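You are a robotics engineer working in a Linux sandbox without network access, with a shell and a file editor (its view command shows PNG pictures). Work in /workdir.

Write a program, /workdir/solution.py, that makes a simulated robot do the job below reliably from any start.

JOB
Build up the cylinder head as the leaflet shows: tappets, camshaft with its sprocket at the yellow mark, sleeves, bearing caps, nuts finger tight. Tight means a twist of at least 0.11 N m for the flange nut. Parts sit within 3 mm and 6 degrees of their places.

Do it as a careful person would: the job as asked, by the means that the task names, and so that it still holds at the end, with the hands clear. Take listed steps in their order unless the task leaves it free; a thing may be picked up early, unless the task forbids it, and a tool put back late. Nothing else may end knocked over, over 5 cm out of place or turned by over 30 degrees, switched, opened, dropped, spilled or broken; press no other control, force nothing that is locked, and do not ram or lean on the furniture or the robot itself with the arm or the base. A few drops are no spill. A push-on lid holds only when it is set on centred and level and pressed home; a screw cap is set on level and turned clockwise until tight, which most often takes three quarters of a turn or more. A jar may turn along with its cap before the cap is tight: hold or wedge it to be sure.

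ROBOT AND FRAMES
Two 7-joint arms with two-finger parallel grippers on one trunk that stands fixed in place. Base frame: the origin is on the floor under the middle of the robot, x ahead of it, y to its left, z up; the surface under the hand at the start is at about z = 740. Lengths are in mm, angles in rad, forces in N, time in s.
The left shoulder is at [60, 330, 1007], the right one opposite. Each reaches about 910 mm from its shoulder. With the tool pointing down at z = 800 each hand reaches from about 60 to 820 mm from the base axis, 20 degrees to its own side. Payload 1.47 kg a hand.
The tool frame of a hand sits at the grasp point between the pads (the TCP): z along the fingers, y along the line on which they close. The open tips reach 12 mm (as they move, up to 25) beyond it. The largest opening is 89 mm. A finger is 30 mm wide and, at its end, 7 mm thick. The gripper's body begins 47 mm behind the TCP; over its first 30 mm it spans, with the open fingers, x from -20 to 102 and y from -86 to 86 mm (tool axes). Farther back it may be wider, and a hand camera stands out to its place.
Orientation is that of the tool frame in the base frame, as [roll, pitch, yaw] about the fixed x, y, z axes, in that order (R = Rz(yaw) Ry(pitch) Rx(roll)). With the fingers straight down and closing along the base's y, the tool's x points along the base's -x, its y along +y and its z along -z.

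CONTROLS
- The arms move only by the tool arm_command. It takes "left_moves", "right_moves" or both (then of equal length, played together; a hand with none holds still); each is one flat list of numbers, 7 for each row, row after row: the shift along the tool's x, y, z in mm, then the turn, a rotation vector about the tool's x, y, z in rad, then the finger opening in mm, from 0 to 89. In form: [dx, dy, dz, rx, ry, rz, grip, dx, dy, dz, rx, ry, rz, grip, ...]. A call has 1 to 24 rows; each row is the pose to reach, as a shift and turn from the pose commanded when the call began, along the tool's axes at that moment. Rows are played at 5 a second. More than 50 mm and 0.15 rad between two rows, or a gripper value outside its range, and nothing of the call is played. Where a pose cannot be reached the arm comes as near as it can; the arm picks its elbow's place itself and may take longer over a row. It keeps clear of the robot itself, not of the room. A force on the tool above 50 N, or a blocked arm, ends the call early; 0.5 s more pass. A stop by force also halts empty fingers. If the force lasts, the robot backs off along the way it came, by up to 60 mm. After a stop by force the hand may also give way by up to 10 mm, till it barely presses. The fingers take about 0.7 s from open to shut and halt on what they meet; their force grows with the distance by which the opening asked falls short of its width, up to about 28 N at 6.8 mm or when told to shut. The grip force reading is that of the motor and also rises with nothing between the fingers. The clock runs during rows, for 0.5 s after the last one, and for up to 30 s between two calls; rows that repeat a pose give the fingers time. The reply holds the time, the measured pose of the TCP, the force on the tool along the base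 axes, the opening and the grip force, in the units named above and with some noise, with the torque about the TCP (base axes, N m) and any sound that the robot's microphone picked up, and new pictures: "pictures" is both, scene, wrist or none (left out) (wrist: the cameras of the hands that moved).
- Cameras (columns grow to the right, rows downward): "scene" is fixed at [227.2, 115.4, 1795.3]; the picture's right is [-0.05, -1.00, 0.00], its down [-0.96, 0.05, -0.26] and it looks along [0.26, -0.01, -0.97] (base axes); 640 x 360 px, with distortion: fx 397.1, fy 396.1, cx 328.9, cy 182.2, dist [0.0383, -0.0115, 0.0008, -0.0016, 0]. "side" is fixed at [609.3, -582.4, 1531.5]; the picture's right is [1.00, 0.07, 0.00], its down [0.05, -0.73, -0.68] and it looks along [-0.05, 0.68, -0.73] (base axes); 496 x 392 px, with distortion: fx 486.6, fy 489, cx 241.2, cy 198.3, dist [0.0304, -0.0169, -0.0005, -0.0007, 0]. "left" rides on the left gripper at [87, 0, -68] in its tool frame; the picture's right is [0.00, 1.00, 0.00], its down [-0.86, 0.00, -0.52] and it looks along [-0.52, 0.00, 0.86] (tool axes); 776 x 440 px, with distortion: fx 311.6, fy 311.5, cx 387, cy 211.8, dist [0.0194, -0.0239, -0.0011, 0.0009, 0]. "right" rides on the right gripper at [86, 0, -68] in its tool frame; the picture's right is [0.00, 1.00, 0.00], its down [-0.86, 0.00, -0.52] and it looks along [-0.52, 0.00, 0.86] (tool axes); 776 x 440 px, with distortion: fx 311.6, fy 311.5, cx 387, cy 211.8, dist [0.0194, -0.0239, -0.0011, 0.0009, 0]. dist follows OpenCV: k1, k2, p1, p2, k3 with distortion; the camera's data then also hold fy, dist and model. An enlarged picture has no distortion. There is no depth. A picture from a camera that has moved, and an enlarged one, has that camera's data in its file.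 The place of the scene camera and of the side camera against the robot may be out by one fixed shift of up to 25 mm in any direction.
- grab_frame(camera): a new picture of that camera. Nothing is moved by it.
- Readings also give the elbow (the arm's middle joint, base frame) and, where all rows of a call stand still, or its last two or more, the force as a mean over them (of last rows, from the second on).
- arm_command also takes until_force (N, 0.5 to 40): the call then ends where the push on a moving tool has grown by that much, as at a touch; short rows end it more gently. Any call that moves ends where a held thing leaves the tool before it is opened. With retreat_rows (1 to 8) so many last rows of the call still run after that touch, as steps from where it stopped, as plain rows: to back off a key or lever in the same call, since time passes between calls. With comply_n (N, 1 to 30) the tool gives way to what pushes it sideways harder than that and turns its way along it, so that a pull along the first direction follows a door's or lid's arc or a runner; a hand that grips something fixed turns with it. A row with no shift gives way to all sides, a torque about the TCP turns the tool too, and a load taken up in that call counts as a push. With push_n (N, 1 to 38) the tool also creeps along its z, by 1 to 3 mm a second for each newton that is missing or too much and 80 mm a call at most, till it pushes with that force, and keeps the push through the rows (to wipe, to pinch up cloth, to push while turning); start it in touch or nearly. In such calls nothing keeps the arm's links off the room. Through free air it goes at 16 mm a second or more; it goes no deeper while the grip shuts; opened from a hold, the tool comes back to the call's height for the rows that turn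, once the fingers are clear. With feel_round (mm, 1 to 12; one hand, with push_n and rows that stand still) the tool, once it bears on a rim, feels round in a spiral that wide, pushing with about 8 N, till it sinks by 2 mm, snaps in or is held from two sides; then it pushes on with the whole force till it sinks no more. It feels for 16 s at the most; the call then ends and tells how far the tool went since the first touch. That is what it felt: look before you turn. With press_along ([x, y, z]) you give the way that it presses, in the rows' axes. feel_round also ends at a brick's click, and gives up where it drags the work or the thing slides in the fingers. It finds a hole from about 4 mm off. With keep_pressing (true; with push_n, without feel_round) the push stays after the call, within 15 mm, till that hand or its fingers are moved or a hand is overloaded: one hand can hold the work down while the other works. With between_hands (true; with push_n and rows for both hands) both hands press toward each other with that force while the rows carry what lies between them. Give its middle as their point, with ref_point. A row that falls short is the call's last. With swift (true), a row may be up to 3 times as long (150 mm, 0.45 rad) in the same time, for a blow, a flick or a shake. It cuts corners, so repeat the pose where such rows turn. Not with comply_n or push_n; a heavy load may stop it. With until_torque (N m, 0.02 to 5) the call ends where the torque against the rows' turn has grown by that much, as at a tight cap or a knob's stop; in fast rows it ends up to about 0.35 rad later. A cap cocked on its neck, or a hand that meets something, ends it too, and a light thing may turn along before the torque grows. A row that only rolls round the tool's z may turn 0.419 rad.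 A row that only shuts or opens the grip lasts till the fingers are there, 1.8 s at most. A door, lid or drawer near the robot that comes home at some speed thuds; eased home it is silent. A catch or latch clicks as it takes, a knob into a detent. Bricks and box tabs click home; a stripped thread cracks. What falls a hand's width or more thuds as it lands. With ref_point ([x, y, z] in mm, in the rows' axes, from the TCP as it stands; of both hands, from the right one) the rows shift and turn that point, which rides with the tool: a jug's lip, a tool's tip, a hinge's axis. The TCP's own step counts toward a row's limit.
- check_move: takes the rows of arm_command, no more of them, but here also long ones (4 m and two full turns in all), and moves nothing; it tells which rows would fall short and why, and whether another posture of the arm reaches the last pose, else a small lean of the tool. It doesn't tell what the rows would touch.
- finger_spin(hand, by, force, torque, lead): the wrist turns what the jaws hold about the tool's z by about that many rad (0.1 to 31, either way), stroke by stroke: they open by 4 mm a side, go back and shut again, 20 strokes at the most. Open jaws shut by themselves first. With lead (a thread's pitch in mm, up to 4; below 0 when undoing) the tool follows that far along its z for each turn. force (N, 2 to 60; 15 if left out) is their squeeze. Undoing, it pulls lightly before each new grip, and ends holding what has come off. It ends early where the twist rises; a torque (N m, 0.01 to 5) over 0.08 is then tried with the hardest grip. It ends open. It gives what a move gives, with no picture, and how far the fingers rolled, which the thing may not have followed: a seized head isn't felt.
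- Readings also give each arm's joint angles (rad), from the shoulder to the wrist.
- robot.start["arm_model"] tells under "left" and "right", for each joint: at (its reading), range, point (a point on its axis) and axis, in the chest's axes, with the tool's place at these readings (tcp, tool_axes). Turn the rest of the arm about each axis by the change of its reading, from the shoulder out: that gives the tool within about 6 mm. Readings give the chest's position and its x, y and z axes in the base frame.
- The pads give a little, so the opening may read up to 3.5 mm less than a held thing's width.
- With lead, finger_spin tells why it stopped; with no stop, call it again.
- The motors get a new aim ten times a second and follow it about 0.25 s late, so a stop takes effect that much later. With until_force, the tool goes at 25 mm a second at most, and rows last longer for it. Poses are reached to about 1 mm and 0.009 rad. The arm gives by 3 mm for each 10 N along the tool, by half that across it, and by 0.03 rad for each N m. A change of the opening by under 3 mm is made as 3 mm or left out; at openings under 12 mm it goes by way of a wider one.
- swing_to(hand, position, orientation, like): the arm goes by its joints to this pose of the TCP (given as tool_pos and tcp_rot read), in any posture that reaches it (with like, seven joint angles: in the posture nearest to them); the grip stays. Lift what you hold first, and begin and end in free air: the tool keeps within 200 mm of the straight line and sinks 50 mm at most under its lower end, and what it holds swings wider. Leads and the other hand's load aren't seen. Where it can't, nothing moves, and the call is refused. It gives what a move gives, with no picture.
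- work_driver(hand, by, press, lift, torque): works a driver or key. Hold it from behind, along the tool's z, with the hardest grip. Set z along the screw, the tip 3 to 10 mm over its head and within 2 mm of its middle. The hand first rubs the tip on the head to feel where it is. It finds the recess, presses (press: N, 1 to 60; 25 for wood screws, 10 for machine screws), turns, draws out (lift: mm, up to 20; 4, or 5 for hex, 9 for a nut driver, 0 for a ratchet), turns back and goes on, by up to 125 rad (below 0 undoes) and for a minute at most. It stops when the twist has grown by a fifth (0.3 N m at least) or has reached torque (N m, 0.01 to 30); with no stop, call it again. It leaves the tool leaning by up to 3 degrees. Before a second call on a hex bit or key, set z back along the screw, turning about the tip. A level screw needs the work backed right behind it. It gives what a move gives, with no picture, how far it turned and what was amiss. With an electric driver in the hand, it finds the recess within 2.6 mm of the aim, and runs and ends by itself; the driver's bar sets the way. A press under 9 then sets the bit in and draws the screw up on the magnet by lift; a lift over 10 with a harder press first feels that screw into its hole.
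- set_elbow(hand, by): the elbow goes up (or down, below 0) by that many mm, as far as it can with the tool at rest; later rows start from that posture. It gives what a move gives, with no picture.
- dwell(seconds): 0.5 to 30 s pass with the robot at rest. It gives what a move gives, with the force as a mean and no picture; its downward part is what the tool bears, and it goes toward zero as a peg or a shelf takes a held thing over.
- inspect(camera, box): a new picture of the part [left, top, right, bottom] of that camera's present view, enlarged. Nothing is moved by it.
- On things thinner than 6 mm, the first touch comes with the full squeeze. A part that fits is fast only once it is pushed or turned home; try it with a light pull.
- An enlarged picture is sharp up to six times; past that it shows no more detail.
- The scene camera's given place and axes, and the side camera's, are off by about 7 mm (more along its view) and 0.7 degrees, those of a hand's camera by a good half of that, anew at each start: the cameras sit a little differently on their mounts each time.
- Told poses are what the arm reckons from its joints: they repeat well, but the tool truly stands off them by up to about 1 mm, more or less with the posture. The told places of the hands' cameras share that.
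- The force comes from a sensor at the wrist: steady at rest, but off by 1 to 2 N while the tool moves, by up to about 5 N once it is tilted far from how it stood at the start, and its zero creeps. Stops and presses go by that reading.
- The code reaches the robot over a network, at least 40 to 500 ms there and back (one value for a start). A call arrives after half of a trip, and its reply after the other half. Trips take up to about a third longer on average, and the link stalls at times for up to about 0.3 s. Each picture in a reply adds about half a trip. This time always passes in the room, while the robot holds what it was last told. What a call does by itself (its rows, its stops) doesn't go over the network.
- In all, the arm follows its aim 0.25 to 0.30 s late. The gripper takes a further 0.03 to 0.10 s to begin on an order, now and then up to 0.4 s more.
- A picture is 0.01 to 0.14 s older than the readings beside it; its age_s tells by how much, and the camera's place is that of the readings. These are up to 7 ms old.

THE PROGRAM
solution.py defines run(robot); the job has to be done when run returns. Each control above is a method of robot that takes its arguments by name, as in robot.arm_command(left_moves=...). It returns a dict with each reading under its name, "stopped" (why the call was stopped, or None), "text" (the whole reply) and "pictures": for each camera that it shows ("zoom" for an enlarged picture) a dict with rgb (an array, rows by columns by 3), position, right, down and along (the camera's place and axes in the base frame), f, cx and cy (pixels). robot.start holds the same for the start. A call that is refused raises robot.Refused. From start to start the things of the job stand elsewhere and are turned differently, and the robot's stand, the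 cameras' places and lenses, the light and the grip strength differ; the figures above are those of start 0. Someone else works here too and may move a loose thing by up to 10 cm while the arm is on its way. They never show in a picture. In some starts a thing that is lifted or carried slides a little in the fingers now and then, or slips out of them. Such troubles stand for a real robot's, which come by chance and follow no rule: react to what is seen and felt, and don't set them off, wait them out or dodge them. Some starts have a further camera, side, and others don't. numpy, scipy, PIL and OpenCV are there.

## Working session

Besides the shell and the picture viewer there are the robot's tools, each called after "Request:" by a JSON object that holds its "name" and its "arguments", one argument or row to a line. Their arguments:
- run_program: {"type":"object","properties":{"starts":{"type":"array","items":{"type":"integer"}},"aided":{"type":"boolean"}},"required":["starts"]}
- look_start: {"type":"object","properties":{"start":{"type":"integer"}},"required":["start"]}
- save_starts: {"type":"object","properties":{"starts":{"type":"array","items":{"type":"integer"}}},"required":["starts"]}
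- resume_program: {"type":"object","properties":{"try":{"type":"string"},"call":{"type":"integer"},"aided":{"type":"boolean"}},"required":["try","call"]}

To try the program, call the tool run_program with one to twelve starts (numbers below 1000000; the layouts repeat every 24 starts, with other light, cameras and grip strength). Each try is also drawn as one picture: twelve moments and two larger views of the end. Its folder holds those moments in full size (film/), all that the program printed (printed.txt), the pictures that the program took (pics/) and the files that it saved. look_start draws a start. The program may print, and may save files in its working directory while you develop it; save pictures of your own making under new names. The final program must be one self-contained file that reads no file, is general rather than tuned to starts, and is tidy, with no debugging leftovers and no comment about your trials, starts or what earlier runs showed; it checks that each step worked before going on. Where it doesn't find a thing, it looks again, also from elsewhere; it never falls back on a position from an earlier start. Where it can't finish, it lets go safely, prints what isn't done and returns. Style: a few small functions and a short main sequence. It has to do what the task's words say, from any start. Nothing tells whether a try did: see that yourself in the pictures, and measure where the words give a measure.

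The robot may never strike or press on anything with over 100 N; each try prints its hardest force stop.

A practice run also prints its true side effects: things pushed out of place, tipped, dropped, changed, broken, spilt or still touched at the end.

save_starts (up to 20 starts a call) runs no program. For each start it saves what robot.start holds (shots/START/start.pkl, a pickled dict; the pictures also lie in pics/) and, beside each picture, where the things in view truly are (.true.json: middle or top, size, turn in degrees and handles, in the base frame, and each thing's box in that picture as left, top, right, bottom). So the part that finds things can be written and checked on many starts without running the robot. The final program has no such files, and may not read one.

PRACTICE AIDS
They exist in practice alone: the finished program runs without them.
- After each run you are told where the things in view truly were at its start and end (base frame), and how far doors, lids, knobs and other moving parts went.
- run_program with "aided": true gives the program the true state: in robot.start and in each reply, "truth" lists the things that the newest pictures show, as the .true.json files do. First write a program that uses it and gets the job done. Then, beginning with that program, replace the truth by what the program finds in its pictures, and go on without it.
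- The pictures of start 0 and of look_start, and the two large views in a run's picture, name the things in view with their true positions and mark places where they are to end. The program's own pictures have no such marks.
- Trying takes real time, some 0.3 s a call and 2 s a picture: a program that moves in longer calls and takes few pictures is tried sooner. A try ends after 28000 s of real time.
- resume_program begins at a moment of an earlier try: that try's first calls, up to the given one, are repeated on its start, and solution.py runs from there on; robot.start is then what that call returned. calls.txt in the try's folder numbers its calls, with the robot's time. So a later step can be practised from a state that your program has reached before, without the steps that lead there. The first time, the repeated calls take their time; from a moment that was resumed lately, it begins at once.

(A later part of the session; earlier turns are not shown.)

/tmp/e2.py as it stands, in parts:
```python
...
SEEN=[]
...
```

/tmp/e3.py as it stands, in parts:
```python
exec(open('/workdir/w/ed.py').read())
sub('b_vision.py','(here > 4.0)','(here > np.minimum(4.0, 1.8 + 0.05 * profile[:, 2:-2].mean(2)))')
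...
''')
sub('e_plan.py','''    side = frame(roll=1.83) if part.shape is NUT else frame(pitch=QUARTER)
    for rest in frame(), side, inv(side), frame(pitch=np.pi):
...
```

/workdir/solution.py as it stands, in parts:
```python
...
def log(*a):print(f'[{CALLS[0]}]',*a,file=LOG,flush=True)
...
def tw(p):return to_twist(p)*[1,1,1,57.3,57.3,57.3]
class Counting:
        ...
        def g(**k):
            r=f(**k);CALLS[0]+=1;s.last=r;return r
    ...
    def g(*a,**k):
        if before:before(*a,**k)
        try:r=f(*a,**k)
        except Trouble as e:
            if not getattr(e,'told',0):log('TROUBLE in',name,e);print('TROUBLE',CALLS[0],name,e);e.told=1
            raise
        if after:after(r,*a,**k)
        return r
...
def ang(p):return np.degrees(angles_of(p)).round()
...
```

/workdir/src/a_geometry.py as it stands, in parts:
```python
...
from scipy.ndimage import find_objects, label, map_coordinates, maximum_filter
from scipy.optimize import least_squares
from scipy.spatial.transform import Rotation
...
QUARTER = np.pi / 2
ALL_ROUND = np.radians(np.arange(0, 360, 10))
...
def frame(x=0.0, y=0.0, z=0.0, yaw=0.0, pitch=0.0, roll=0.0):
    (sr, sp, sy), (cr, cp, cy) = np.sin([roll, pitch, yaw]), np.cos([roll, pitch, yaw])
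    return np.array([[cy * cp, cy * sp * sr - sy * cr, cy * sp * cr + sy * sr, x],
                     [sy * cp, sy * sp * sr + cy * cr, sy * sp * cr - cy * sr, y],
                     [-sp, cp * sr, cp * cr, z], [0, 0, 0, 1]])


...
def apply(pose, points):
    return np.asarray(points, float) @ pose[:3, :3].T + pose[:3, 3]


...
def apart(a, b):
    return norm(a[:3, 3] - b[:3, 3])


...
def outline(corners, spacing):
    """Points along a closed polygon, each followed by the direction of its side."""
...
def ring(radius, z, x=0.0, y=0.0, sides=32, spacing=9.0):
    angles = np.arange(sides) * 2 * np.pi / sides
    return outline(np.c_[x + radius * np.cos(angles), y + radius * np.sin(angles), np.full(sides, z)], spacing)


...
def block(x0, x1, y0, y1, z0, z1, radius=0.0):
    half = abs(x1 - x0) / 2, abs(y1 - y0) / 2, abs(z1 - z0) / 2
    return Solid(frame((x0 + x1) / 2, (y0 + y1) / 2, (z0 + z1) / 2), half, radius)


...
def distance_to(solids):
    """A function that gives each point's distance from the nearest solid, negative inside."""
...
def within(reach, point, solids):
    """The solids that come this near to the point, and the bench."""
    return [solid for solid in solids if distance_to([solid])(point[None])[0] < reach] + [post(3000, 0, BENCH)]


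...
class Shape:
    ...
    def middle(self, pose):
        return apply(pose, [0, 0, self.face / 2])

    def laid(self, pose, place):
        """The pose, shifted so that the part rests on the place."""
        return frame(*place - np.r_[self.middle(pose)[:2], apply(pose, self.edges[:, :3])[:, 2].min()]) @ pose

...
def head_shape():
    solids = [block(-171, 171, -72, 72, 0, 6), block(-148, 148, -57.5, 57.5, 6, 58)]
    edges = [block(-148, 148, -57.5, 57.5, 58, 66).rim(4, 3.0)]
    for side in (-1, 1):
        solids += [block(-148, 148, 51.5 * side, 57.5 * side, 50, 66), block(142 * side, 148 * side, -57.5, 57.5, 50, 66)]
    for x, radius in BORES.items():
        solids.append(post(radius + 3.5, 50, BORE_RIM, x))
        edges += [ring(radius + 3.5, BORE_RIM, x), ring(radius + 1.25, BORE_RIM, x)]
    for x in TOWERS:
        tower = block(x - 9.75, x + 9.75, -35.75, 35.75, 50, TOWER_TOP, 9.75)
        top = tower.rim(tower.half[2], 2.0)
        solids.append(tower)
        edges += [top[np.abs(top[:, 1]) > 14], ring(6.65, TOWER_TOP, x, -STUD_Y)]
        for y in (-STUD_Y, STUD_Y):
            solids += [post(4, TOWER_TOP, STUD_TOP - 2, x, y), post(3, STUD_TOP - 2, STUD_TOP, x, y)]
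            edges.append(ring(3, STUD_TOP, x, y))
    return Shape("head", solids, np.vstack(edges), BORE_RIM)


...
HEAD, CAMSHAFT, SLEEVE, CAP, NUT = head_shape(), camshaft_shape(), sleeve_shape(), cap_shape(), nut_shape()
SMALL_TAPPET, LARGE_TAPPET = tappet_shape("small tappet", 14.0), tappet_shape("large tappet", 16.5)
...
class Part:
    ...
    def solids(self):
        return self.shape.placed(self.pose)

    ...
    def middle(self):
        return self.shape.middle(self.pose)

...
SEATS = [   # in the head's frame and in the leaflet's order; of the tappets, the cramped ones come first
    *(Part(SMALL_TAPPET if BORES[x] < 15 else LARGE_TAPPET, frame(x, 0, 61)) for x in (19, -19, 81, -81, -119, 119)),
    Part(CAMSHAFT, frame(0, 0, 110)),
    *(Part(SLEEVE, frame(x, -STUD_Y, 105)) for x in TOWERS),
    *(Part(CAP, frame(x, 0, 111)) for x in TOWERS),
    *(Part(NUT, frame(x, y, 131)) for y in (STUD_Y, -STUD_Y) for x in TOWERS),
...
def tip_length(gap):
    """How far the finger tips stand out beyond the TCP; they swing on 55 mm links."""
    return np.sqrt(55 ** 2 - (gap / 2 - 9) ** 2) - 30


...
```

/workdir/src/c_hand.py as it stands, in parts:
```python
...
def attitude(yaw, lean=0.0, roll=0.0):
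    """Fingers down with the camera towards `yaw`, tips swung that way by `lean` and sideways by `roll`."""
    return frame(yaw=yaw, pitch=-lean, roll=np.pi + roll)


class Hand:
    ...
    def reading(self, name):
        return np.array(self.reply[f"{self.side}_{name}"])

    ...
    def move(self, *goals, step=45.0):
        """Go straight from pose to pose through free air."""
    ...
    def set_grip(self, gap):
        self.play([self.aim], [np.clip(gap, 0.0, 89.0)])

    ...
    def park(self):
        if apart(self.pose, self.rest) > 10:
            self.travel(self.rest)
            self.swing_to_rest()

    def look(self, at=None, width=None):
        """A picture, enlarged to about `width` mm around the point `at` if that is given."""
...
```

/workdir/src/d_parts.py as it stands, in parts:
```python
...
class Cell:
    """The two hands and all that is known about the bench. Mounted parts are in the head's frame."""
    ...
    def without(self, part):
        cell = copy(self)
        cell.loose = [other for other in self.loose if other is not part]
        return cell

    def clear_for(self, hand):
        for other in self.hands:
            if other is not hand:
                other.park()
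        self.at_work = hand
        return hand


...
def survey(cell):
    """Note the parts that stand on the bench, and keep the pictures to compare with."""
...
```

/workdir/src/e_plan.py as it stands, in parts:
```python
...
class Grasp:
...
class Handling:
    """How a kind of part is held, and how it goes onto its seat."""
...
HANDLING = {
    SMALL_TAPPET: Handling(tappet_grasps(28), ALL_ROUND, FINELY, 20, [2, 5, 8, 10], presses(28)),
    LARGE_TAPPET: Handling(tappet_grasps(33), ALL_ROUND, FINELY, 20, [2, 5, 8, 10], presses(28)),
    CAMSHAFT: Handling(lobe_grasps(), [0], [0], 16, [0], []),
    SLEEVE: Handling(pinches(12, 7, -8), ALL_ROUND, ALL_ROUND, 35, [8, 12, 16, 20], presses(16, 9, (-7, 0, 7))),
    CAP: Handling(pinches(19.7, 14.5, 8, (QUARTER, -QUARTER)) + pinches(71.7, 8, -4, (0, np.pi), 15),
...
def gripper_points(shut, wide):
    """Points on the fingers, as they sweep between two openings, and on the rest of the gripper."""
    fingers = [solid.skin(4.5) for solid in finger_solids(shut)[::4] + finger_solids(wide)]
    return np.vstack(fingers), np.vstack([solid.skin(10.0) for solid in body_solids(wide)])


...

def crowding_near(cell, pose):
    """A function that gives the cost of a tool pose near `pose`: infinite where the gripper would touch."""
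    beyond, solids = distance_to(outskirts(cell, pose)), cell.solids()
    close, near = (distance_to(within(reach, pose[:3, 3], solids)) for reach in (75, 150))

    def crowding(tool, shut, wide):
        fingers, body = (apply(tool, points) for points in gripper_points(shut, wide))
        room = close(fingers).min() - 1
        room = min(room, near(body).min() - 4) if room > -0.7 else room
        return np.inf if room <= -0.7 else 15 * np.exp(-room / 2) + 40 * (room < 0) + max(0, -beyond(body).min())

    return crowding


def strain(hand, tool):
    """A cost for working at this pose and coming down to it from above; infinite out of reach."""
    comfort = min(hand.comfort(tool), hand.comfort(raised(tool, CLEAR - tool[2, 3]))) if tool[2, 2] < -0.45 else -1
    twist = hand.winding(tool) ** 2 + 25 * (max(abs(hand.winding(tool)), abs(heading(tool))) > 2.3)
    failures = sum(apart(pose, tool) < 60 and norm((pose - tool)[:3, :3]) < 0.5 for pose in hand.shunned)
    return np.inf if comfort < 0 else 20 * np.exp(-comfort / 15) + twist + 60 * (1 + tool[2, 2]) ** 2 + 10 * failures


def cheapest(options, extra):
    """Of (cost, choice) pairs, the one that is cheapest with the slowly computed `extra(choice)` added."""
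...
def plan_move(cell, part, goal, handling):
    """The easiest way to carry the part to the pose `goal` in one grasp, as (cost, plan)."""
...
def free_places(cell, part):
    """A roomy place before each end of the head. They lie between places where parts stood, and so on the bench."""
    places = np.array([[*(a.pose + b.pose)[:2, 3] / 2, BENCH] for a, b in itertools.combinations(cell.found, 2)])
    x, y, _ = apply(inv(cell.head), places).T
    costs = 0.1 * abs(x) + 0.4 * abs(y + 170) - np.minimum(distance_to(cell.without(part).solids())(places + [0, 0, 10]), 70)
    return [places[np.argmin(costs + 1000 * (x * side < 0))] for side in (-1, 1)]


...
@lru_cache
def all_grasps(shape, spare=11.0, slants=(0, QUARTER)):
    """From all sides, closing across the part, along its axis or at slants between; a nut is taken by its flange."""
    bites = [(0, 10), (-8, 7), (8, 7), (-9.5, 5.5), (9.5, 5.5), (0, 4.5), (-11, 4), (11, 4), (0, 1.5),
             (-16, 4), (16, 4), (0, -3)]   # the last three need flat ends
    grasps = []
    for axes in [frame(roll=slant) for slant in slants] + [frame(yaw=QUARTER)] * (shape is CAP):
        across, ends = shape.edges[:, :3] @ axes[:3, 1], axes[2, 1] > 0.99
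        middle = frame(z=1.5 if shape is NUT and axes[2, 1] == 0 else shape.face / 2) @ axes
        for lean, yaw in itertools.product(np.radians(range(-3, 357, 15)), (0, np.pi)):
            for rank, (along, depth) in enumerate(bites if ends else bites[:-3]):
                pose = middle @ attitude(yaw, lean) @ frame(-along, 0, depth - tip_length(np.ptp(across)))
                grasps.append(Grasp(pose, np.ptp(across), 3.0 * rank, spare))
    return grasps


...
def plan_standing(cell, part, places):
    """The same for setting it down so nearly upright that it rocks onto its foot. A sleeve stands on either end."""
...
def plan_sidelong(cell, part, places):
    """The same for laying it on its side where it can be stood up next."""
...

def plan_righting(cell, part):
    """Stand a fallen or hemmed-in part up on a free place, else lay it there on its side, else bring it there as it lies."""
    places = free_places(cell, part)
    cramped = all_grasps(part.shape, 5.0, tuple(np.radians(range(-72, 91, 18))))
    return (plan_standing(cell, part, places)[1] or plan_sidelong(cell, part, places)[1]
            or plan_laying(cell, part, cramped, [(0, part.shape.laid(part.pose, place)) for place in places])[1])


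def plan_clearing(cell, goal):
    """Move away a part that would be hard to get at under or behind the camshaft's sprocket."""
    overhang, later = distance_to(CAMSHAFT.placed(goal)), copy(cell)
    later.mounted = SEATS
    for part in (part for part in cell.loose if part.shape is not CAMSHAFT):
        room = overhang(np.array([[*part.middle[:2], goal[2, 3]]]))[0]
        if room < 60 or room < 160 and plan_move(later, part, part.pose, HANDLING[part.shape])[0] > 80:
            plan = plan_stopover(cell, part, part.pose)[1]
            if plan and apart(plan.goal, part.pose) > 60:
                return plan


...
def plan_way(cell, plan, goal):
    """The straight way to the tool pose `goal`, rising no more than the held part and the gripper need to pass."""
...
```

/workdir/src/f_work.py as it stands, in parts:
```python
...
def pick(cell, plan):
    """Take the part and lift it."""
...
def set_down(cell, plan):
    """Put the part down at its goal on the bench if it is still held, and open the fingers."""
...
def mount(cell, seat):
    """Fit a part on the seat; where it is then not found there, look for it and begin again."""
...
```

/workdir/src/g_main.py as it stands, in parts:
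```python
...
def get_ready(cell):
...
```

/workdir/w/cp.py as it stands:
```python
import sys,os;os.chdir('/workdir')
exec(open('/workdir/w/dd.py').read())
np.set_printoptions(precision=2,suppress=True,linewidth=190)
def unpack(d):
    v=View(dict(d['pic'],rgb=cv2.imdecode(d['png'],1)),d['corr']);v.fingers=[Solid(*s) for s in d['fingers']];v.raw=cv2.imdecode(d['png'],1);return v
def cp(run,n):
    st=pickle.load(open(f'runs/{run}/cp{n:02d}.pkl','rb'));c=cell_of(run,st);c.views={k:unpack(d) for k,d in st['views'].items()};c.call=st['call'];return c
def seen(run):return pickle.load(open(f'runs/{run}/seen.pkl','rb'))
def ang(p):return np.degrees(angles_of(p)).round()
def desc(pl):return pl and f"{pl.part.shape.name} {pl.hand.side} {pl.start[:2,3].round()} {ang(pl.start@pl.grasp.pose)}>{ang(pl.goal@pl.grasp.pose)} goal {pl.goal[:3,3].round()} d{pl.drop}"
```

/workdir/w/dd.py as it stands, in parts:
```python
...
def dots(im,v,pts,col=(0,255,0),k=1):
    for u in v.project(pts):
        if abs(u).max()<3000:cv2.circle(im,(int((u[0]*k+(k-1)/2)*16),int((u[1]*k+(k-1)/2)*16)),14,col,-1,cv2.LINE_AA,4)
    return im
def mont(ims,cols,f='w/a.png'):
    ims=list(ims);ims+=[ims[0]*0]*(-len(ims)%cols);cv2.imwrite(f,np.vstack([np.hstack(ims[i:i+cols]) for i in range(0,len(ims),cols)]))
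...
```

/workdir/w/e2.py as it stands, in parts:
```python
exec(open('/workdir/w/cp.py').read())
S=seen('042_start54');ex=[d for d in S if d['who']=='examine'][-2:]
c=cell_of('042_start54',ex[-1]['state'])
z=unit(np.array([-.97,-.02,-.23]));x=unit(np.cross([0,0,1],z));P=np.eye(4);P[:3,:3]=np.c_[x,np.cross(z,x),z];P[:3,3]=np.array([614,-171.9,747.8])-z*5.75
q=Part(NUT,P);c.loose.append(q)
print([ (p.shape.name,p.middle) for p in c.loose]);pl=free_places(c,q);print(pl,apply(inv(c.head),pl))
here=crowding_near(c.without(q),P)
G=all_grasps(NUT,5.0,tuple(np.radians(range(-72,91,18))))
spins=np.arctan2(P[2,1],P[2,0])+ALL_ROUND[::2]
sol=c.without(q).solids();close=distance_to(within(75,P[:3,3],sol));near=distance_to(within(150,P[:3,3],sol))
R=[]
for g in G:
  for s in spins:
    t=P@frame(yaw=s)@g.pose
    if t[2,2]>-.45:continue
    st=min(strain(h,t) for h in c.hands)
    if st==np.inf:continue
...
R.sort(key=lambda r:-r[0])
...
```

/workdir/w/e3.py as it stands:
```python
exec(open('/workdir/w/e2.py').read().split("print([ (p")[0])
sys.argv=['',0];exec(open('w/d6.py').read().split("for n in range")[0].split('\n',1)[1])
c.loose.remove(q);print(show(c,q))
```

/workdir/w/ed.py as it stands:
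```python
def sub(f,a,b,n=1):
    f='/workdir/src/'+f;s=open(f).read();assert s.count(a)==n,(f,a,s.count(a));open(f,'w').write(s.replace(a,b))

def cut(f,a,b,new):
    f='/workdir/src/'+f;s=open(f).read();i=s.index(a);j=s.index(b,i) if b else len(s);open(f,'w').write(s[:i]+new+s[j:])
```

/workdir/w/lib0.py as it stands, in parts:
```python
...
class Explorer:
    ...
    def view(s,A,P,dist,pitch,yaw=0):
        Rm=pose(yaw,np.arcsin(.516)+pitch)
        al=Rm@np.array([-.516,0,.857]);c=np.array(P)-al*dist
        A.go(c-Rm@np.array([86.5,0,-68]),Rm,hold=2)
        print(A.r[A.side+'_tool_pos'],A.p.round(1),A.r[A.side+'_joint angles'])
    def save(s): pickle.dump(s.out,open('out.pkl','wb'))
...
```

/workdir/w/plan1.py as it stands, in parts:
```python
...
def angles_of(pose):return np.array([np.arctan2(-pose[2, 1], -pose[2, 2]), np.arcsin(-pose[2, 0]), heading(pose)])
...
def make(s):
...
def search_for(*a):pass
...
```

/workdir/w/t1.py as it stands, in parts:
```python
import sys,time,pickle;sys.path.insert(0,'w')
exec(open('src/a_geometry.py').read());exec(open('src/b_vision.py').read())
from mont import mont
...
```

```bash
cd /workdir && export OMP_NUM_THREADS=1; python3 w/e2.py | uniq | head -14; cat w/x_right.py; cat w/x_small.py; cat dbuild.py
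```

```text
[('nut', array([ 614. , -171.9,  747.8]))]
[array([520.22, 173.78, 740.  ]), array([ 520.64, -156.92,  740.  ])] [[-208.83 -159.2     0.27]
 [ 121.72 -169.29    0.27]]
0.0 1.0 22.1 42.2 8.0 18.2 [   4.   16. -160.] [147.7 -58.5  11.6] [-22.  -14.2 -47. ]
-1.1 -0.1 18.3 36.7 9.0 11.5 [-27. -59. 115.] [147.9 -56.8  47.4] [-56. -17. -86.]
-1.2 -0.2 21.3 42.9 8.0 17.8 [  -0.   16. -179.] [121.5 -57.3  11.9] [-22.  52. -47.]
-1.3 -0.3 18.6 34.0 8.0 17.8 [  -0.   31. -179.] [156.  -84.5  -0. ] [110. -25. -55.]
-1.6 -0.6 8.6 45.7 6.0 19.2 [   8.   -1. -144.] [146.1 -67.2   5.4] [-37. -52. -85.]
-1.6 -0.6 5.1 15.1 6.0 18.4 [  11.   -4. -126.] [147.4 -55.3  64.7] [ -8.  -33.7 -32. ]
-1.9 -0.9 8.0 40.9 8.0 18.2 [ -4.  16. 162.] [126.8 -56.6  12.1] [ -8.   62.4 -32. ]
-1.9 -0.9 23.2 17.8 9.0 11.5 [-24. -55. 111.] [147.1 -56.2  44.7] [  8.   29.7 -32. ]
-2.0 -1.0 18.5 43.4 5.0 17.8 [  -0.   16. -179.] [121.5 -56.5   9. ] [-22.  52. -47.]

def do(cell,plan):
    cell.clear_for(plan.hand).park();known=[p for p in cell.loose if p is not plan.part]
    try:pick(cell,plan)
    except Trouble:plan.goal=plan.start
    set_down(cell,plan);search_for(cell,plan.part.shape,[plan.part.shape.middle(plan.goal)])
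    new=[p for p in cell.loose if p not in known and p.shape is plan.part.shape]
    ROW.append('%s%s>%s want%.1f got%s'%(plan.hand.side[0],ang(plan.start@plan.grasp.pose)[1],ang(plan.goal@plan.grasp.pose)[1],plan.goal[2,2],'%.1f'%new[0].pose[2,2] if new else None))
    return new[0] if new else None
ROW=[]
def run(robot):
    robot=ROBOT[0]=Counting(robot);cell=Cell(robot)
    try:
        get_ready(cell);survey(cell)
        for shape in NUT,SLEEVE,CAP,SMALL_TAPPET:
            q=[p for p in cell.loose if p.shape is shape][0];ROW[:]=[shape.name]
            try:
                plan=plan_laying(cell,q,all_grasps(shape),[(0,shape.laid(frame(pitch=1.35),p)) for p in free_places(cell,q)],drops=(0,4,8,12,16))[1]
                q=plan and do(cell,plan)
                if q and shape is not SLEEVE:
                    plan=plan_laying(cell,q,all_grasps(shape),[(0,shape.laid(frame(pitch=w*2.8),p)) for w in(1,-1) for p in free_places(cell,q)])[1]
                    q=do(cell,plan) if plan else q
                ROW.append('||')
                for _ in range(5):
                    if not q or q.upright:break
                    plan=plan_righting(cell,q);q=plan and do(cell,plan)
            finally:print(*ROW)
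    except Trouble as e:log(traceback.format_exc());print(e)
    finally:pickle.dump(SEEN,open('seen.pkl','wb'))
    print('real %.0f s'%(time.time()-T0))

def snap(plan,tag):
    v=plan.hand.look(plan.part.shape.middle(plan.hand.pose@plan.held),70)
    im=v.picture['rgb'][:,:,::-1].copy()
    for u in v.project(plan.part.shape.visible(plan.hand.pose@plan.held,v.eye,v.fingers)[0][::3]):cv2.circle(im,(int(u[0]),int(u[1])),1,(0,255,0),-1)
    cv2.putText(im,'%d %s %.1f'%(CALLS[0],tag,plan.hand.gap),(5,30),0,1,(0,0,255),2);cv2.imwrite('s%04d.jpg'%CALLS[0],im)
def tip(cell,q,amount):
    for place in free_places(cell,q):
        gs=[g for g in HANDLING[q.shape].grasps if angles_of(g.pose)[1]>0.3]
        plan=plan_move(cell,q,raised(q.shape.laid(frame(pitch=-amount),place),12),Handling(gs,HANDLING[q.shape].pick_turns,ALL_ROUND,0,[0,4,8,12],[]))[1]
        if plan:return plan
def do(cell,plan,watch=False):
    cell.clear_for(plan.hand).park();known=[p for p in cell.loose if p is not plan.part];note=''
    try:
        pick(cell,plan)
        if watch:
            snap(plan,'lifted');carry(cell,plan,raised(plan.goal@inv(plan.held),25));snap(plan,'carried')
    except Trouble as e:plan.goal=plan.start;note=str(e)[-45:-25]
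    set_down(cell,plan);search_for(cell,plan.part.shape,[plan.part.shape.middle(plan.goal)])
    new=[p for p in cell.loose if p not in known and p.shape is plan.part.shape]
    bite=plan.part.shape.middle(inv(plan.grasp.pose))
    ROW.append('%s%d>%d b(%.0f,%.0f,w%.0f) %s want%.1f got%s;'%(plan.hand.side[0],ang(plan.start@plan.grasp.pose)[1],ang(plan.goal@plan.grasp.pose)[1],bite[0],25-bite[2],plan.grasp.width,note,plan.goal[2,2],'%.1f'%new[0].pose[2,2] if new else None))
    return new[0] if new else None
ROW=[]
def run(robot):
    robot=ROBOT[0]=Counting(robot);cell=Cell(robot)
    try:
        get_ready(cell);survey(cell)
        for shape in (NUT,SLEEVE)*2:
            ROW[:]=[shape.name]
            try:
                plan=next(filter(None,(tip(cell,p,1.35) for p in cell.loose[::-1] if p.shape is shape and p.upright)),None)
                q=plan and do(cell,plan)
                ROW.append('||')
                for _ in range(4):
                    if not q or q.upright:break
                    plan=plan_righting(cell,q);q=plan and do(cell,plan,True)
            finally:print(*ROW)
    except Trouble as e:log(traceback.format_exc());print(e)
    finally:pickle.dump(SEEN,open('seen.pkl','wb'))
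    print('real %.0f s'%(time.time()-T0))
#!/usr/bin/env python3
# dbuild.py [stop=N] [resume=run/cpNN.pkl] [extra=file]
import sys,glob,base64,pickle,py_compile
o=dict(a.split('=') for a in sys.argv[1:])
s=''.join(open(f).read() for f in sorted(glob.glob('/workdir/src/[a-z]_*.py')))
r=''
if 'resume' in o:b=open(o['resume'],'rb').read();r=base64.b64encode(b).decode();print('resume at call',pickle.loads(b)['call'])
s+=f"\nDROPS=[{o.get('drops','')}]\nSTOP={o.get('stop',99)}\nRESUME={r!r}\n"+open('/workdir/src/zdebug.txt').read()
if 'extra' in o:s+=open(o['extra']).read()
open('/workdir/solution.py','w').write(s);py_compile.compile('/workdir/solution.py',doraise=True)
```

```bash
cd /workdir && cat > w/e4.py <<'E'
exec(open('/workdir/w/cp.py').read())
S=seen('042_start54');ex=[d for d in S if d['who']=='examine'][-2:]
ld=[d for d in S if d['who']=='look_down'][-1:]
ims=[]
def box(x0,x1,y0,y1,z0,z1):
    P=[]
    for z in(z0,z1):P+=[outline(np.array([[x0,y0,z],[x1,y0,z],[x1,y1,z],[x0,y1,z]],float),2.5)[:,:3]]
    return np.vstack(P)
for d in ex+ld:
    v=unpack(d);H=d['state']['hands'][d['side']=='right']['head'];k=1 if d in ex else 4
    im=cv2.resize(v.raw[:,:,::-1],None,fx=k,fy=k,interpolation=cv2.INTER_CUBIC).copy()
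    dots(im,v,apply(H,box(-170,170,-69,69,0,6)),(0,255,0),k);dots(im,v,apply(H,box(-148,148,-57.5,57.5,6,66)),(0,255,255),k)
    for x in(-96,0,96):dots(im,v,apply(H,box(x-32,x+32,-61,-57.5,15,49)),(0,0,255),k)
    dots(im,v,apply(H,ring(6,11,159,-58)[:,:3]),(255,0,255),k)
    ims+=[im] if k==1 else [im[:440,1350:1350+776],im[:440,2126:2126+776]]
mont(ims,2)
E
sed -i 's/k=1 if d in ex else 4/k=1 if d["who"]=="examine" else 4/' w/e4.py; OMP_NUM_THREADS=1 python3 w/e4.py
```

```text
(no output)
```

View /workdir/w/a.png

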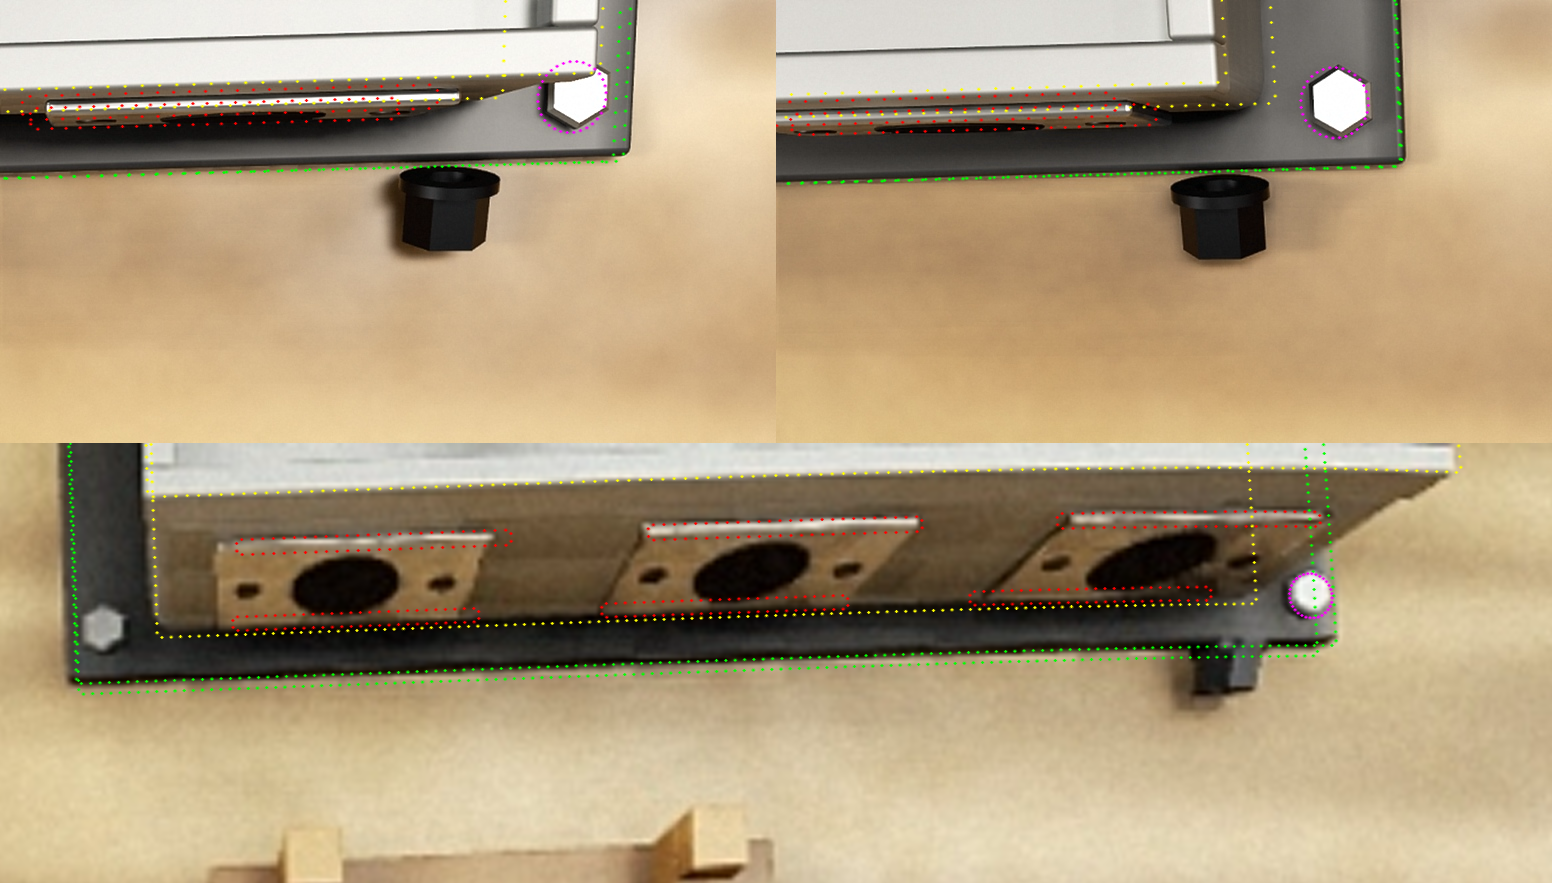

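```bash
cd /workdir && python3 - <<'E'
exec(open('/workdir/w/ed.py').read())
sub('a_geometry.py','''    solids = [block(-171, 171, -72, 72, 0, 6), block(-148, 148, -57.5, 57.5, 6, 58)]
''','''    solids = [block(-171, 171, -69.5, 69.5, 0, 6), block(-148, 148, -57.5, 57.5, 6, 58), block(-132, 132, -60, 60, 14, 50)]
''')
sub('a_geometry.py','import least_squares','import differential_evolution, least_squares')
sub('e_plan.py','''def crowding_near(cell, pose):
    """A function that gives the cost of a tool pose near `pose`: infinite where the gripper would touch."""''','''def crowding_near(cell, pose, touching=np.inf):
    """A function that gives the cost of a tool pose near `pose`; `touching` is added where the gripper would touch."""''')
sub('e_plan.py','''        return np.inf if room <= -0.7 else 15 * np.exp(-room / 2) + 40 * (room < 0) + max(0, -beyond(body).min())
''','''        return 15 * np.exp(-room / 2) + 40 * (room < 0) + (max(0, -beyond(body).min()) if room > -0.7 else touching)
''')
sub('e_plan.py','''def all_grasps(shape, spare=11.0, slants=(0, QUARTER)):
    """From all sides, closing across the part, along its axis or at slants between; a nut is taken by its flange."""''','''def all_grasps(shape, slants=(0, QUARTER)):
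    """From all sides, closing across the part or along its axis; a nut is taken by its flange."""''')
sub('e_plan.py','3.0 * rank, spare))','3.0 * rank))')
cut('e_plan.py','def plan_righting','def plan_clearing','''def cramped_grasp(cell, hand, part):
    """The firmest grasp that there is room for, at any angle and with the fingers barely open."""
    crowding = crowding_near(cell.without(part), part.pose, 200)

    def grasp_at(values):
        *angles, along, depth = values
        axes = inv(part.pose) @ frame(*part.middle) @ attitude(*angles)
        x, y, z = apply(inv(axes), part.shape.edges[:, :3]).T
        padded, width = y[(abs(x - along) < 12) & (z < depth - 3)], np.ptp(y)
        looseness = width - np.ptp(padded) if len(padded) else width + abs(along) - depth / 2
        pose = axes @ frame(along, y.min() + width / 2, depth - tip_length(width))
        return Grasp(pose, width, 60 * looseness + 100 * np.sin(2 * np.arcsin(axes[2, 1])) ** 2, 5.0)

    def cost(values):
        grasp = grasp_at(values)
        tool = part.pose @ grasp.pose
        return grasp.cost + strain(hand, tool) + crowding(tool, grasp.width + 1, grasp.width + grasp.spare)

    limits = [(-np.pi, np.pi), (-1, 1), (-0.6, 0.6), (-25, 25), (-12, 12)]
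    return grasp_at(differential_evolution(cost, limits, "rand1bin", 120, 10, seed=0, polish=False).x)


def plan_fishing(cell, part, places):
    """The same for bringing it out of a tight spot just as it lies."""
    grasps = [grasp for grasp in (cramped_grasp(cell, hand, part) for hand in cell.hands) if grasp.cost < 200]
    handling = Handling(grasps, [0], ALL_ROUND, 0, [0, 4, 8, 12], [])
    return cheapest([(0, part.shape.laid(part.pose, place)) for place in places], lambda goal: plan_move(cell, part, goal, handling))


def plan_righting(cell, part):
    """Stand a fallen or hemmed-in part up on a free place, else lay it there on its side, else just bring it there."""
    places = free_places(cell, part)
    return plan_standing(cell, part, places)[1] or plan_sidelong(cell, part, places)[1] or plan_fishing(cell, part, places)[1]


''')
sub('e_plan.py','for points in gripper_points(shut, wide))','for points in gripper_points(round(shut, 1), round(wide, 1)))')
E
cat > w/d9.py <<'E'
exec(open('w/dd.py').read())
rng=np.random.default_rng(int(sys.argv[1]))
def cases(N):
  for n in range(N):
    s=int(rng.integers(24));c=make(s);shape=[NUT,SLEEVE,NUT,SMALL_TAPPET,NUT,SLEEVE,LARGE_TAPPET][n%7];k={NUT:11,SLEEVE:7,CAP:9,SMALL_TAPPET:0,LARGE_TAPPET:0}[shape]
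    c.mounted=SEATS[:k];c.loose=[p for p in c.loose if p.shape not in [x.shape for x in c.mounted]]
    src=[p for p in c.loose if p.shape is shape][rng.integers(2)];c.loose.remove(src)
    tilt=[frame(roll=1.83) if shape is NUT else frame(pitch=QUARTER),frame(pitch=np.pi),frame()][rng.choice(3,p=[.6,.15,.25])];tray=n%2
    for _ in range(3000):
        x,y=(rng.uniform(-135,135),rng.uniform(-45,-15)*(1 if shape is not NUT or rng.random()<.7 else -1)) if tray else (rng.uniform(-170,170),rng.uniform(-88,-60));pt=apply(c.head,[x,y,58*tray]);pose=shape.laid(frame(yaw=rng.random()*7)@tilt,pt)
        if distance_to(c.solids())(apply(pose,shape.edges[:,:3])+[0,0,.6]).min()>.5:break
    else:continue
    yield f'{s} {shape.name[:3]} {int(x),int(y)} z{pose[2,2]:.0f}',c,Part(shape,pose)
def judge(c,h,q,g):
    t=q.pose@g.pose;f,b=(apply(t,p) for p in gripper_points(round(g.width+1,1),round(g.width+g.spare,1)));d=distance_to(within(150,q.middle,c.without(q).solids()))
    return f'{h.side[0]} {np.degrees(angles_of(t)).astype(int)} w{g.width:.0f} g{g.cost:.0f} s{strain(h,t):.0f} f{d(f).min():.1f} b{d(b).min():.0f}'
if __name__=='__main__':
  for tag,c,q in cases(int(sys.argv[2])):
    t0=time.time();print(tag,' | '.join(judge(c,h,q,cramped_grasp(c,h,q)) for h in c.hands),'t%.0f'%(time.time()-t0),flush=True)
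E
export OMP_NUM_THREADS=1; python3 w/e3.py;  (timeout 480 python3 w/d9.py 11 40 > /tmp/a1.txt 2>&1 &) ; timeout 480 python3 w/d9.py 12 40 > /tmp/a2.txt 2>&1; cut -c1-170 /tmp/a1.txt /tmp/a2.txt
```

```text
Traceback (most recent call last):
  File "/workdir/w/d9.py", line 19, in <module>
    t0=time.time();print(tag,' | '.join(judge(c,h,q,cramped_grasp(c,h,q)) for h in c.hands),'t%.0f'%(time.time()-t0),flush=True)
                             ~~~~~~~~~~^^^^^^^^^^^^^^^^^^^^^^^^^^^^^^^^^^^^^^^^^^^^^^^^^^^^
  File "/workdir/w/d9.py", line 19, in <genexpr>
    t0=time.time();print(tag,' | '.join(judge(c,h,q,cramped_grasp(c,h,q)) for h in c.hands),'t%.0f'%(time.time()-t0),flush=True)
                                                    ~~~~~~~~~~~~~^^^^^^^
  File "<string>", line 243, in cramped_grasp
ValueError: Please select a valid mutation strategy
Traceback (most recent call last):
  File "/workdir/w/d9.py", line 19, in <module>
    t0=time.time();print(tag,' | '.join(judge(c,h,q,cramped_grasp(c,h,q)) for h in c.hands),'t%.0f'%(time.time()-t0),flush=True)
                             ~~~~~~~~~~^^^^^^^^^^^^^^^^^^^^^^^^^^^^^^^^^^^^^^^^^^^^^^^^^^^^
  File "/workdir/w/d9.py", line 19, in <genexpr>
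    t0=time.time();print(tag,' | '.join(judge(c,h,q,cramped_grasp(c,h,q)) for h in c.hands),'t%.0f'%(time.time()-t0),flush=True)
                                                    ~~~~~~~~~~~~~^^^^^^^
  File "<string>", line 243, in cramped_grasp
ValueError: Please select a valid mutation strategyTraceback (most recent call last):
  File "/workdir/w/e3.py", line 3, in <module>
    c.loose.remove(q);print(show(c,q))
                            ~~~~^^^^^
  File "<string>", line 5, in show
  File "<string>", line 256, in plan_righting
  File "<string>", line 248, in plan_fishing
  File "<string>", line 248, in <genexpr>
  File "<string>", line 243, in cramped_grasp
    return fun(*args, **kwargs)
    with DifferentialEvolutionSolver(func, bounds, args=args,
         ~~~~~~~~~~~~~~~~~~~~~~~~~~~^^^^^^^^^^^^^^^^^^^^^^^^^
                                     strategy=strategy,
                                     ^^^^^^^^^^^^^^^^^^
    ...<11 lines>...
                                     integrality=integrality,
                                     ^^^^^^^^^^^^^^^^^^^^^^^^
                                     vectorized=vectorized) as solver:
                                     ^^^^^^^^^^^^^^^^^^^^^^
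    raise ValueError("Please select a valid mutation strategy")
ValueError: Please select a valid mutation strategy
```

```bash
cd /workdir && python3 - <<'E'
exec(open('/workdir/w/ed.py').read())
sub('e_plan.py','"rand1bin", 120, 10, seed=0','strategy="rand1bin", maxiter=120, popsize=10, seed=0')
E
export OMP_NUM_THREADS=1; python3 w/e3.py 2>&1 | tail -3;  (timeout 480 python3 w/d9.py 11 40 > /tmp/a1.txt 2>&1 &) ; timeout 480 python3 w/d9.py 12 40 > /tmp/a2.txt 2>&1; cut -c1-170 /tmp/a1.txt /tmp/a2.txt | tail -60
```

```text
l w18 b7 [   1   12 -178]>[ 1 12 -8] s5.0 d4 z-0.2 | l w18 b3 [ 0  1 -8]>[ 0  1 59] s11.0 d4 z-0.2 | l w18 b6 [   0  -55 -120]>[ 0 10  0] s11.0 d6 z0.8 t50
7 nut (138, -80) z-0 l [ -2 -29 -17] w18 g33 s13 f1.1 b9 | r [  1   4 154] w18 g1 s34 f2.7 b7 t7
19 sle (-99, -38) z0 l [-7 -6 -3] w18 g93 s1 f0.4 b5 | r [ -5 -10  -5] w18 g97 s1 f0.4 b4 t9
16 lar (-169, -79) z0 l [  0   3 -28] w28 g0 s0 f17.8 b23 | r [  0 -27 -28] w28 g0 s3 f13.4 b30 t11
19 nut (22, -38) z-1 l [  1 -13  -3] w18 g3 s4 f-1.1 b4 | r [  0   4 -25] w18 g0 s1 f0.3 b-1 t11
21 sle (151, -80) z0 l [  0 -39  30] w18 g37 s19 f1.6 b22 | r [   0   12 -141] w16 g3 s46 f2.8 b27 t7
16 nut (119, -37) z-0 l [ 24 -53 -12] w12 g9 s22 f4.3 b38 | r [ 16 -13   2] w12 g8 s4 f1.0 b8 t12
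19 sma (-36, -85) z0 l [  9 -18 -10] w36 g50 s2 f2.3 b6 | r [ -1   4 179] w33 g21 s39 f3.1 b7 t12
7 nut (0, -37) z-0 l [ -5 -47  25] w18 g5 s10 f1.3 b5 | r [-14  -9  28] w18 g0 s1 f-0.9 b1 t13
15 sle (34, -83) z0 l [   0   13 -173] w16 g3 s35 f1.7 b17 | r [   0   12 -173] w16 g1 s38 f2.3 b15 t6
16 lar (-113, -28) z0 l [  0 -18   7] w28 g5 s2 f8.7 b12 | r [  0 -12   7] w28 g0 s1 f10.9 b13 t11
18 nut (164, -83) z1 l [  0 -49  10] w18 g201 s12 f5.7 b36 | r [ 0 -7 77] w18 g194 s3 f1.8 b6 t7
13 sle (-32, -30) z0 l [-14   1  28] w20 g84 s2 f-3.0 b1 | r [ -2 -20  58] w16 g25 s1 f-4.5 b-8 t10
20 nut (-166, -85) z-0 l [ -9   0 166] w18 g3 s44 f2.8 b18 | r [-14   0  68] w12 g5 s1 f5.9 b14 t6
18 sma (89, -31) z0 l [  0 -22   0] w28 g16 s3 f2.1 b20 | r [  0 -15   0] w28 g2 s4 f4.6 b15 t9
22 nut (-20, -83) z-1 l [  8 -26  -9] w18 g11 s7 f2.0 b9 | r [  0 -27 -18] w18 g0 s3 f2.7 b9 t7
12 sle (-104, -37) z0 l [  0 -42  22] w16 g1 s13 f1.9 b4 | r [  0 -44  -8] w20 g84 s13 f1.5 b30 t10
23 lar (156, -87) z0 l [-13 -16   4] w33 g0 s5 f4.3 b12 | r [2 1 0] w33 g0 s1 f9.5 b14 t10
12 nut (-6, 33) z-0 l [ 19 -22 -39] w13 g47 s21 f-5.4 b-9 | r [ 17 -13   6] w20 g102 s11 f-1.8 b-7 t10
17 sle (-20, -85) z0 l [   0    4 -152] w16 g0 s29 f6.7 b12 | r [   0    0 -167] w19 g27 s53 f3.2 b7 t8
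1 nut (100, 39) z-0 l [  0 -25  -1] w18 g22 s20 f-1.4 b-8 | r [  2 -11   9] w18 g0 s1 f0.2 b-8 t9
14 nut (-105, -82) z1 l [  0   7 172] w18 g194 s37 f3.6 b19 | r [  0  -3 163] w18 g195 s30 f2.6 b12 t6
11 sle (-134, -28) z-1 l [  0   0 -12] w12 g0 s0 f4.9 b22 | r [  0 -49 -19] w12 g8 s14 f1.6 b45 t10
17 nut (-82, -82) z-0 l [   0   -3 -173] w18 g6 s31 f4.0 b7 | r [  0   4 179] w18 g3 s34 f3.7 b13 t6
16 sma (109, -36) z1 l [  0 -30 -12] w28 g12 s3 f9.1 b18 | r [ 0 -3  0] w28 g12 s0 f14.6 b15 t11
15 nut (152, -85) z1 l [  0 -28  33] w18 g193 s3 f2.5 b13 | r [  5  -8 -33] w18 g208 s3 f1.2 b8 t6
16 sle (-107, -32) z0 l [ -2 -54  28] w18 g47 s17 f1.3 b4 | r [  0 -15  27] w18 g16 s1 f-0.9 b-3 t8
8 lar (61, -86) z1 l [  0 -31   5] w33 g10 s4 f4.2 b11 | r [  0   6 163] w33 g11 s34 f2.8 b12 t9
13 nut (73, -41) z-0 l [-19  -2  37] w18 g3 s3 f-2.5 b4 | r [ 2 -1 38] w18 g9 s6 f-1.2 b-4 t10
1 sle (96, -81) z0 l [  2 -23 -13] w12 g9 s8 f1.1 b4 | r [  0   0 167] w12 g1 s33 f3.3 b14 t7
21 nut (-88, -28) z-0 l [ 22   9 -68] w18 g1 s2 f-2.6 b3 | r [ 28  -1 -79] w18 g25 s10 f-2.1 b17 t10
22 sma (159, -84) z1 l [  0 -29 -12] w28 g12 s4 f8.9 b12 | r [ 0 -1 10] w28 g12 s0 f11.0 b22 t10
22 nut (130, -30) z-0 l [-28   9  90] w18 g23 s16 f-2.7 b18 | r [ 17 -15   7] w12 g2 s2 f-2.7 b4 t7
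9 sle (28, -76) z-1 l [ 0  1 22] w12 g9 s1 f-2.5 b-5 | r [ 0 -6 25] w12 g4 s1 f-2.4 b-6 t5
15 lar (-97, -33) z-1 l [  0  -5 -15] w33 g0 s0 f8.8 b16 | r [  0 -45   0] w33 g0 s8 f6.7 b34 t9
18 nut (145, -82) z-0 l [  15   -8 -126] w12 g1 s7 f4.6 b10 | r [ 14   0 -22] w18 g6 s5 f1.2 b6 t8
2 sle (67, -21) z1 l [ -3 -26  31] w13 g207 s16 f-4.3 b8 | r [ 0  0 25] w12 g122 s0 f-4.1 b1 t12
10 nut (-69, -84) z1 l [   0    2 -162] w18 g193 s31 f6.6 b13 | r [   0    7 -169] w18 g197 s38 f4.1 b12 t6
11 sma (79, -36) z0 l [  0 -12   6] w28 g15 s1 f1.8 b14 | r [ 0 -1  5] w28 g0 s0 f9.5 b12 t9
22 nut (34, -80) z-0 l [  10    2 -173] w18 g2 s39 f2.0 b15 | r [   1   12 -178] w18 g11 s43 f1.4 b13 t7
0 sle (70, -27) z0 l [ 0  0 31] w16 g12 s3 f-0.3 b1 | r [ 0  0 31] w16 g2 s3 f-0.2 b1 t10
13 lar (-88, -86) z1 l [ 0 -3  5] w33 g10 s0 f4.9 b13 | r [  0 -21   5] w33 g10 s2 f3.7 b17 t11
3 nut (111, -39) z-0 l [ 20 -43  -4] w12 g9 s7 f2.5 b31 | r [11 -9  1] w13 g57 s4 f0.5 b4 t10
15 sle (-124, -82) z0 l [   0    1 -168] w16 g1 s42 f6.9 b15 | r [  0 -31  10] w16 g3 s5 f2.8 b22 t7
15 nut (74, -39) z-0 l [ 12 -13  -6] w18 g10 s1 f-2.0 b9 | r [ 5 -6 -4] w18 g6 s2 f-2.3 b-0 t13
20 sma (156, -87) z0 l [  0 -12 -25] w28 g1 s2 f4.2 b7 | r [  0   4 -25] w28 g1 s2 f4.8 b14 t11
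21 nut (-20, -34) z-0 l [ 26 -54  -4] w12 g6 s16 f2.8 b15 | r [ 15 -12  14] w12 g1 s2 f0.2 b-7 t12
21 sle (-154, -82) z0 l [  0  -4 108] w16 g5 s5 f1.5 b10 | r [  4 -22  17] w12 g31 s6 f1.0 b11 t6
17 lar (82, -33) z0 l [-4 -5 18] w33 g19 s7 f3.5 b7 | r [  0   7 -72] w28 g2 s3 f3.3 b14 t10
16 nut (86, -81) z-1 l [  1 -29  -5] w18 g5 s5 f2.7 b7 | r [  0   2 163] w18 g0 s34 f4.9 b15 t8
13 sle (86, -23) z0 l [  0 -51   7] w16 g1 s18 f-0.4 b25 | r [  0 -17   7] w16 g7 s2 f0.4 b6 t10
4 nut (-40, -83) z-0 l [  -5   16 -171] w18 g9 s33 f1.8 b19 | r [ 6 -8 17] w18 g0 s1 f0.2 b-9 t5
10 sma (52, -36) z0 l [  0 -10   4] w28 g0 s1 f9.4 b18 | r [ 0 -4  4] w28 g0 s0 f10.2 b14 t13
20 nut (26, -87) z-0 l [   2    8 -172] w20 g129 s33 f1.2 b13 | r [   7    3 -176] w20 g109 s35 f0.6 b14 t6
13 sle (47, -44) z1 l [  0 -12  -3] w12 g0 s3 f2.1 b15 | r [ 0 -5  0] w12 g0 s2 f3.5 b7 t12
10 lar (-154, -85) z0 l [  0   7 -30] w28 g0 s0 f14.5 b15 | r [  0 -33 -30] w28 g0 s7 f13.9 b24 t9
12 nut (98, -37) z-0 l [  1 -40 -11] w20 g114 s18 f0.9 b18 | r [ 14 -21  30] w12 g31 s2 f0.0 b-2 t10
0 sle (72, -80) z0 l [   2   13 -176] w19 g161 s36 f1.4 b19 | r [  0  12 173] w20 g152 s33 f1.7 b18 t5
18 nut (132, 34) z-0 l [-24 -20  15] w16 g96 s20 f-2.3 b-8 | r [-17   2  13] w14 g38 s3 f-0.5 b-7 t7
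16 sma (80, -83) z0 l [  2 -22  -1] w30 g4 s2 f2.1 b5 | r [ 6 -1 -3] w32 g16 s1 f2.7 b6 t12
8 nut (116, -39) z-0 l [ -7 -33  -5] w18 g2 s6 f1.9 b9 | r [  6 -19  -6] w18 g43 s19 f0.5 b6 t11
```

```bash
cd /workdir && python3 - <<'E'
exec(open('/workdir/w/ed.py').read())
sub('e_plan.py','for points in gripper_points(round(shut, 1), round(wide, 1)))','for points in gripper_points(shut, wide))')
sub('e_plan.py','*angles, along, depth = values','*angles, along, depth, spare = values')
sub('e_plan.py','''        return Grasp(pose, width, 60 * looseness + 100 * np.sin(2 * np.arcsin(axes[2, 1])) ** 2, 5.0)
''','''        slant = np.sin(2 * np.arcsin(axes[2, 1]))
        return Grasp(pose, round(width), 60 * looseness + 100 * slant ** 2 + 100 * np.exp(-spare / 2), round(spare))
''')
sub('e_plan.py','(-25, 25), (-12, 12)]','(-25, 25), (-12, 12), (2, 8)]')
sub('e_plan.py','grasp.cost < 200','grasp.cost < 300')
sub('e_plan.py','maxiter=120','maxiter=200')
E
cat > w/x_fish.py <<'E'

def snap(plan,tag):
    v=plan.hand.look(plan.part.shape.middle(plan.hand.pose@inv(plan.grasp.pose)),110)
    im=v.picture['rgb'][:,:,::-1].copy()
    cv2.putText(im,'%d %s %.1f'%(CALLS[0],tag,plan.hand.gap),(5,30),0,1,(0,0,255),2);cv2.imwrite('s%04d.jpg'%CALLS[0],im)
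def find(cell,plan,known):
    search_for(cell,plan.part.shape,[plan.part.shape.middle(plan.goal)])
    new=[p for p in cell.loose if p.shape is plan.part.shape and all(apart(p.pose,k.pose)>5 for k in known)]
    ROW.append('[%d] got%s;'%(CALLS[0],'%s%.1f'%(apply(inv(cell.head),new[0].middle).astype(int),new[0].pose[2,2]) if new else None))
    return new[0] if new else None
def spill(cell,shape,spot):
    goal=cell.head@next(s for s in SEATS[::-1] if s.shape is shape).pose
    for _ in range(3):
        plan=cheapest([(0,p) for p in cell.loose if p.shape is shape and p.upright],lambda p:plan_move(cell,p,goal,HANDLING[shape]))[1]
        h=plan.hand;cell.clear_for(h).park();known=[p for p in cell.loose if p is not plan.part]
        try:pick(cell,plan);break
        except Trouble:plan.goal=plan.start;set_down(cell,plan);find(cell,plan,known)
    try:
        h.move(*plan_way(cell,plan,frame(*(apply(cell.head,spot)-plan.goal[:3,3]))@plan.goal@inv(plan.held)),step=20.)
        h.set_grip(h.gap+12);h.set_grip(0)
    except Trouble:pass
    plan.goal=plan.start;set_down(cell,plan);return find(cell,plan,known)
def do(cell,plan):
    cell.clear_for(plan.hand).park();known=[p for p in cell.loose if p is not plan.part];note=''
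    try:pick(cell,plan)
    except Trouble as e:plan.goal=plan.start;note=str(e)[4:30]
    snap(plan,note);log('JOINTS',plan.hand.reading('joint angles'),'lag',tw(inv(plan.start@plan.grasp.pose)@plan.hand.pose))
    set_down(cell,plan)
    ROW.append('%s%s w%.0f s%d g%.0f %s'%(plan.hand.side[0],ang(plan.start@plan.grasp.pose).astype(int),plan.grasp.width,plan.grasp.spare,plan.grasp.cost,note))
    return find(cell,plan,known)
ROW=[]
def run(robot):
    robot=ROBOT[0]=Counting(robot);cell=Cell(robot)
    try:
        get_ready(cell);survey(cell);mount(cell,SEATS[6]);survey(cell)
        for k,shape in enumerate((SLEEVE,NUT,NUT,SLEEVE,NUT,NUT)):
            ROW[:]=[shape.name];x=RNG.choice([-100,0,100])+RNG.uniform(-20,20)
            try:
                q=spill(cell,shape,[x,-36 if k>2 else -70,30])
                for _ in range(4):
                    if not q or apply(inv(cell.head),q.middle)[1]<-125:break
                    plan=plan_righting(cell,q)
                    if not plan:ROW.append('NOPLAN');break
                    q=do(cell,plan)
                if not q:cell.mounted.append(Part(shape,frame(0,0,20)))
            except Exception as e:log(traceback.format_exc());ROW.append(repr(e)[:80])
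            finally:print(*ROW)
    except Trouble as e:log(traceback.format_exc());print(e)
    finally:pickle.dump(SEEN,open('seen.pkl','wb'))
    print('real %.0f s'%(time.time()-T0))
E
export OMP_NUM_THREADS=1; python3 w/e3.py 2>&1 | tail -3; ./dbuild.py extra=w/x_fish.py
(nohup python3 w/d9.py 11 30 > /tmp/a1.txt 2>&1 &); (nohup python3 w/plan1.py $(seq 0 23) > /tmp/p1.txt 2>&1 &)
```

```text
r w18 b2 [ -1  11 174]>[-1 11 54] s8 d4 z-0.2 | l w18 b6 [   0  -55 -118]>[ 0 10 59] s11.0 d6 z0.8 t42
```

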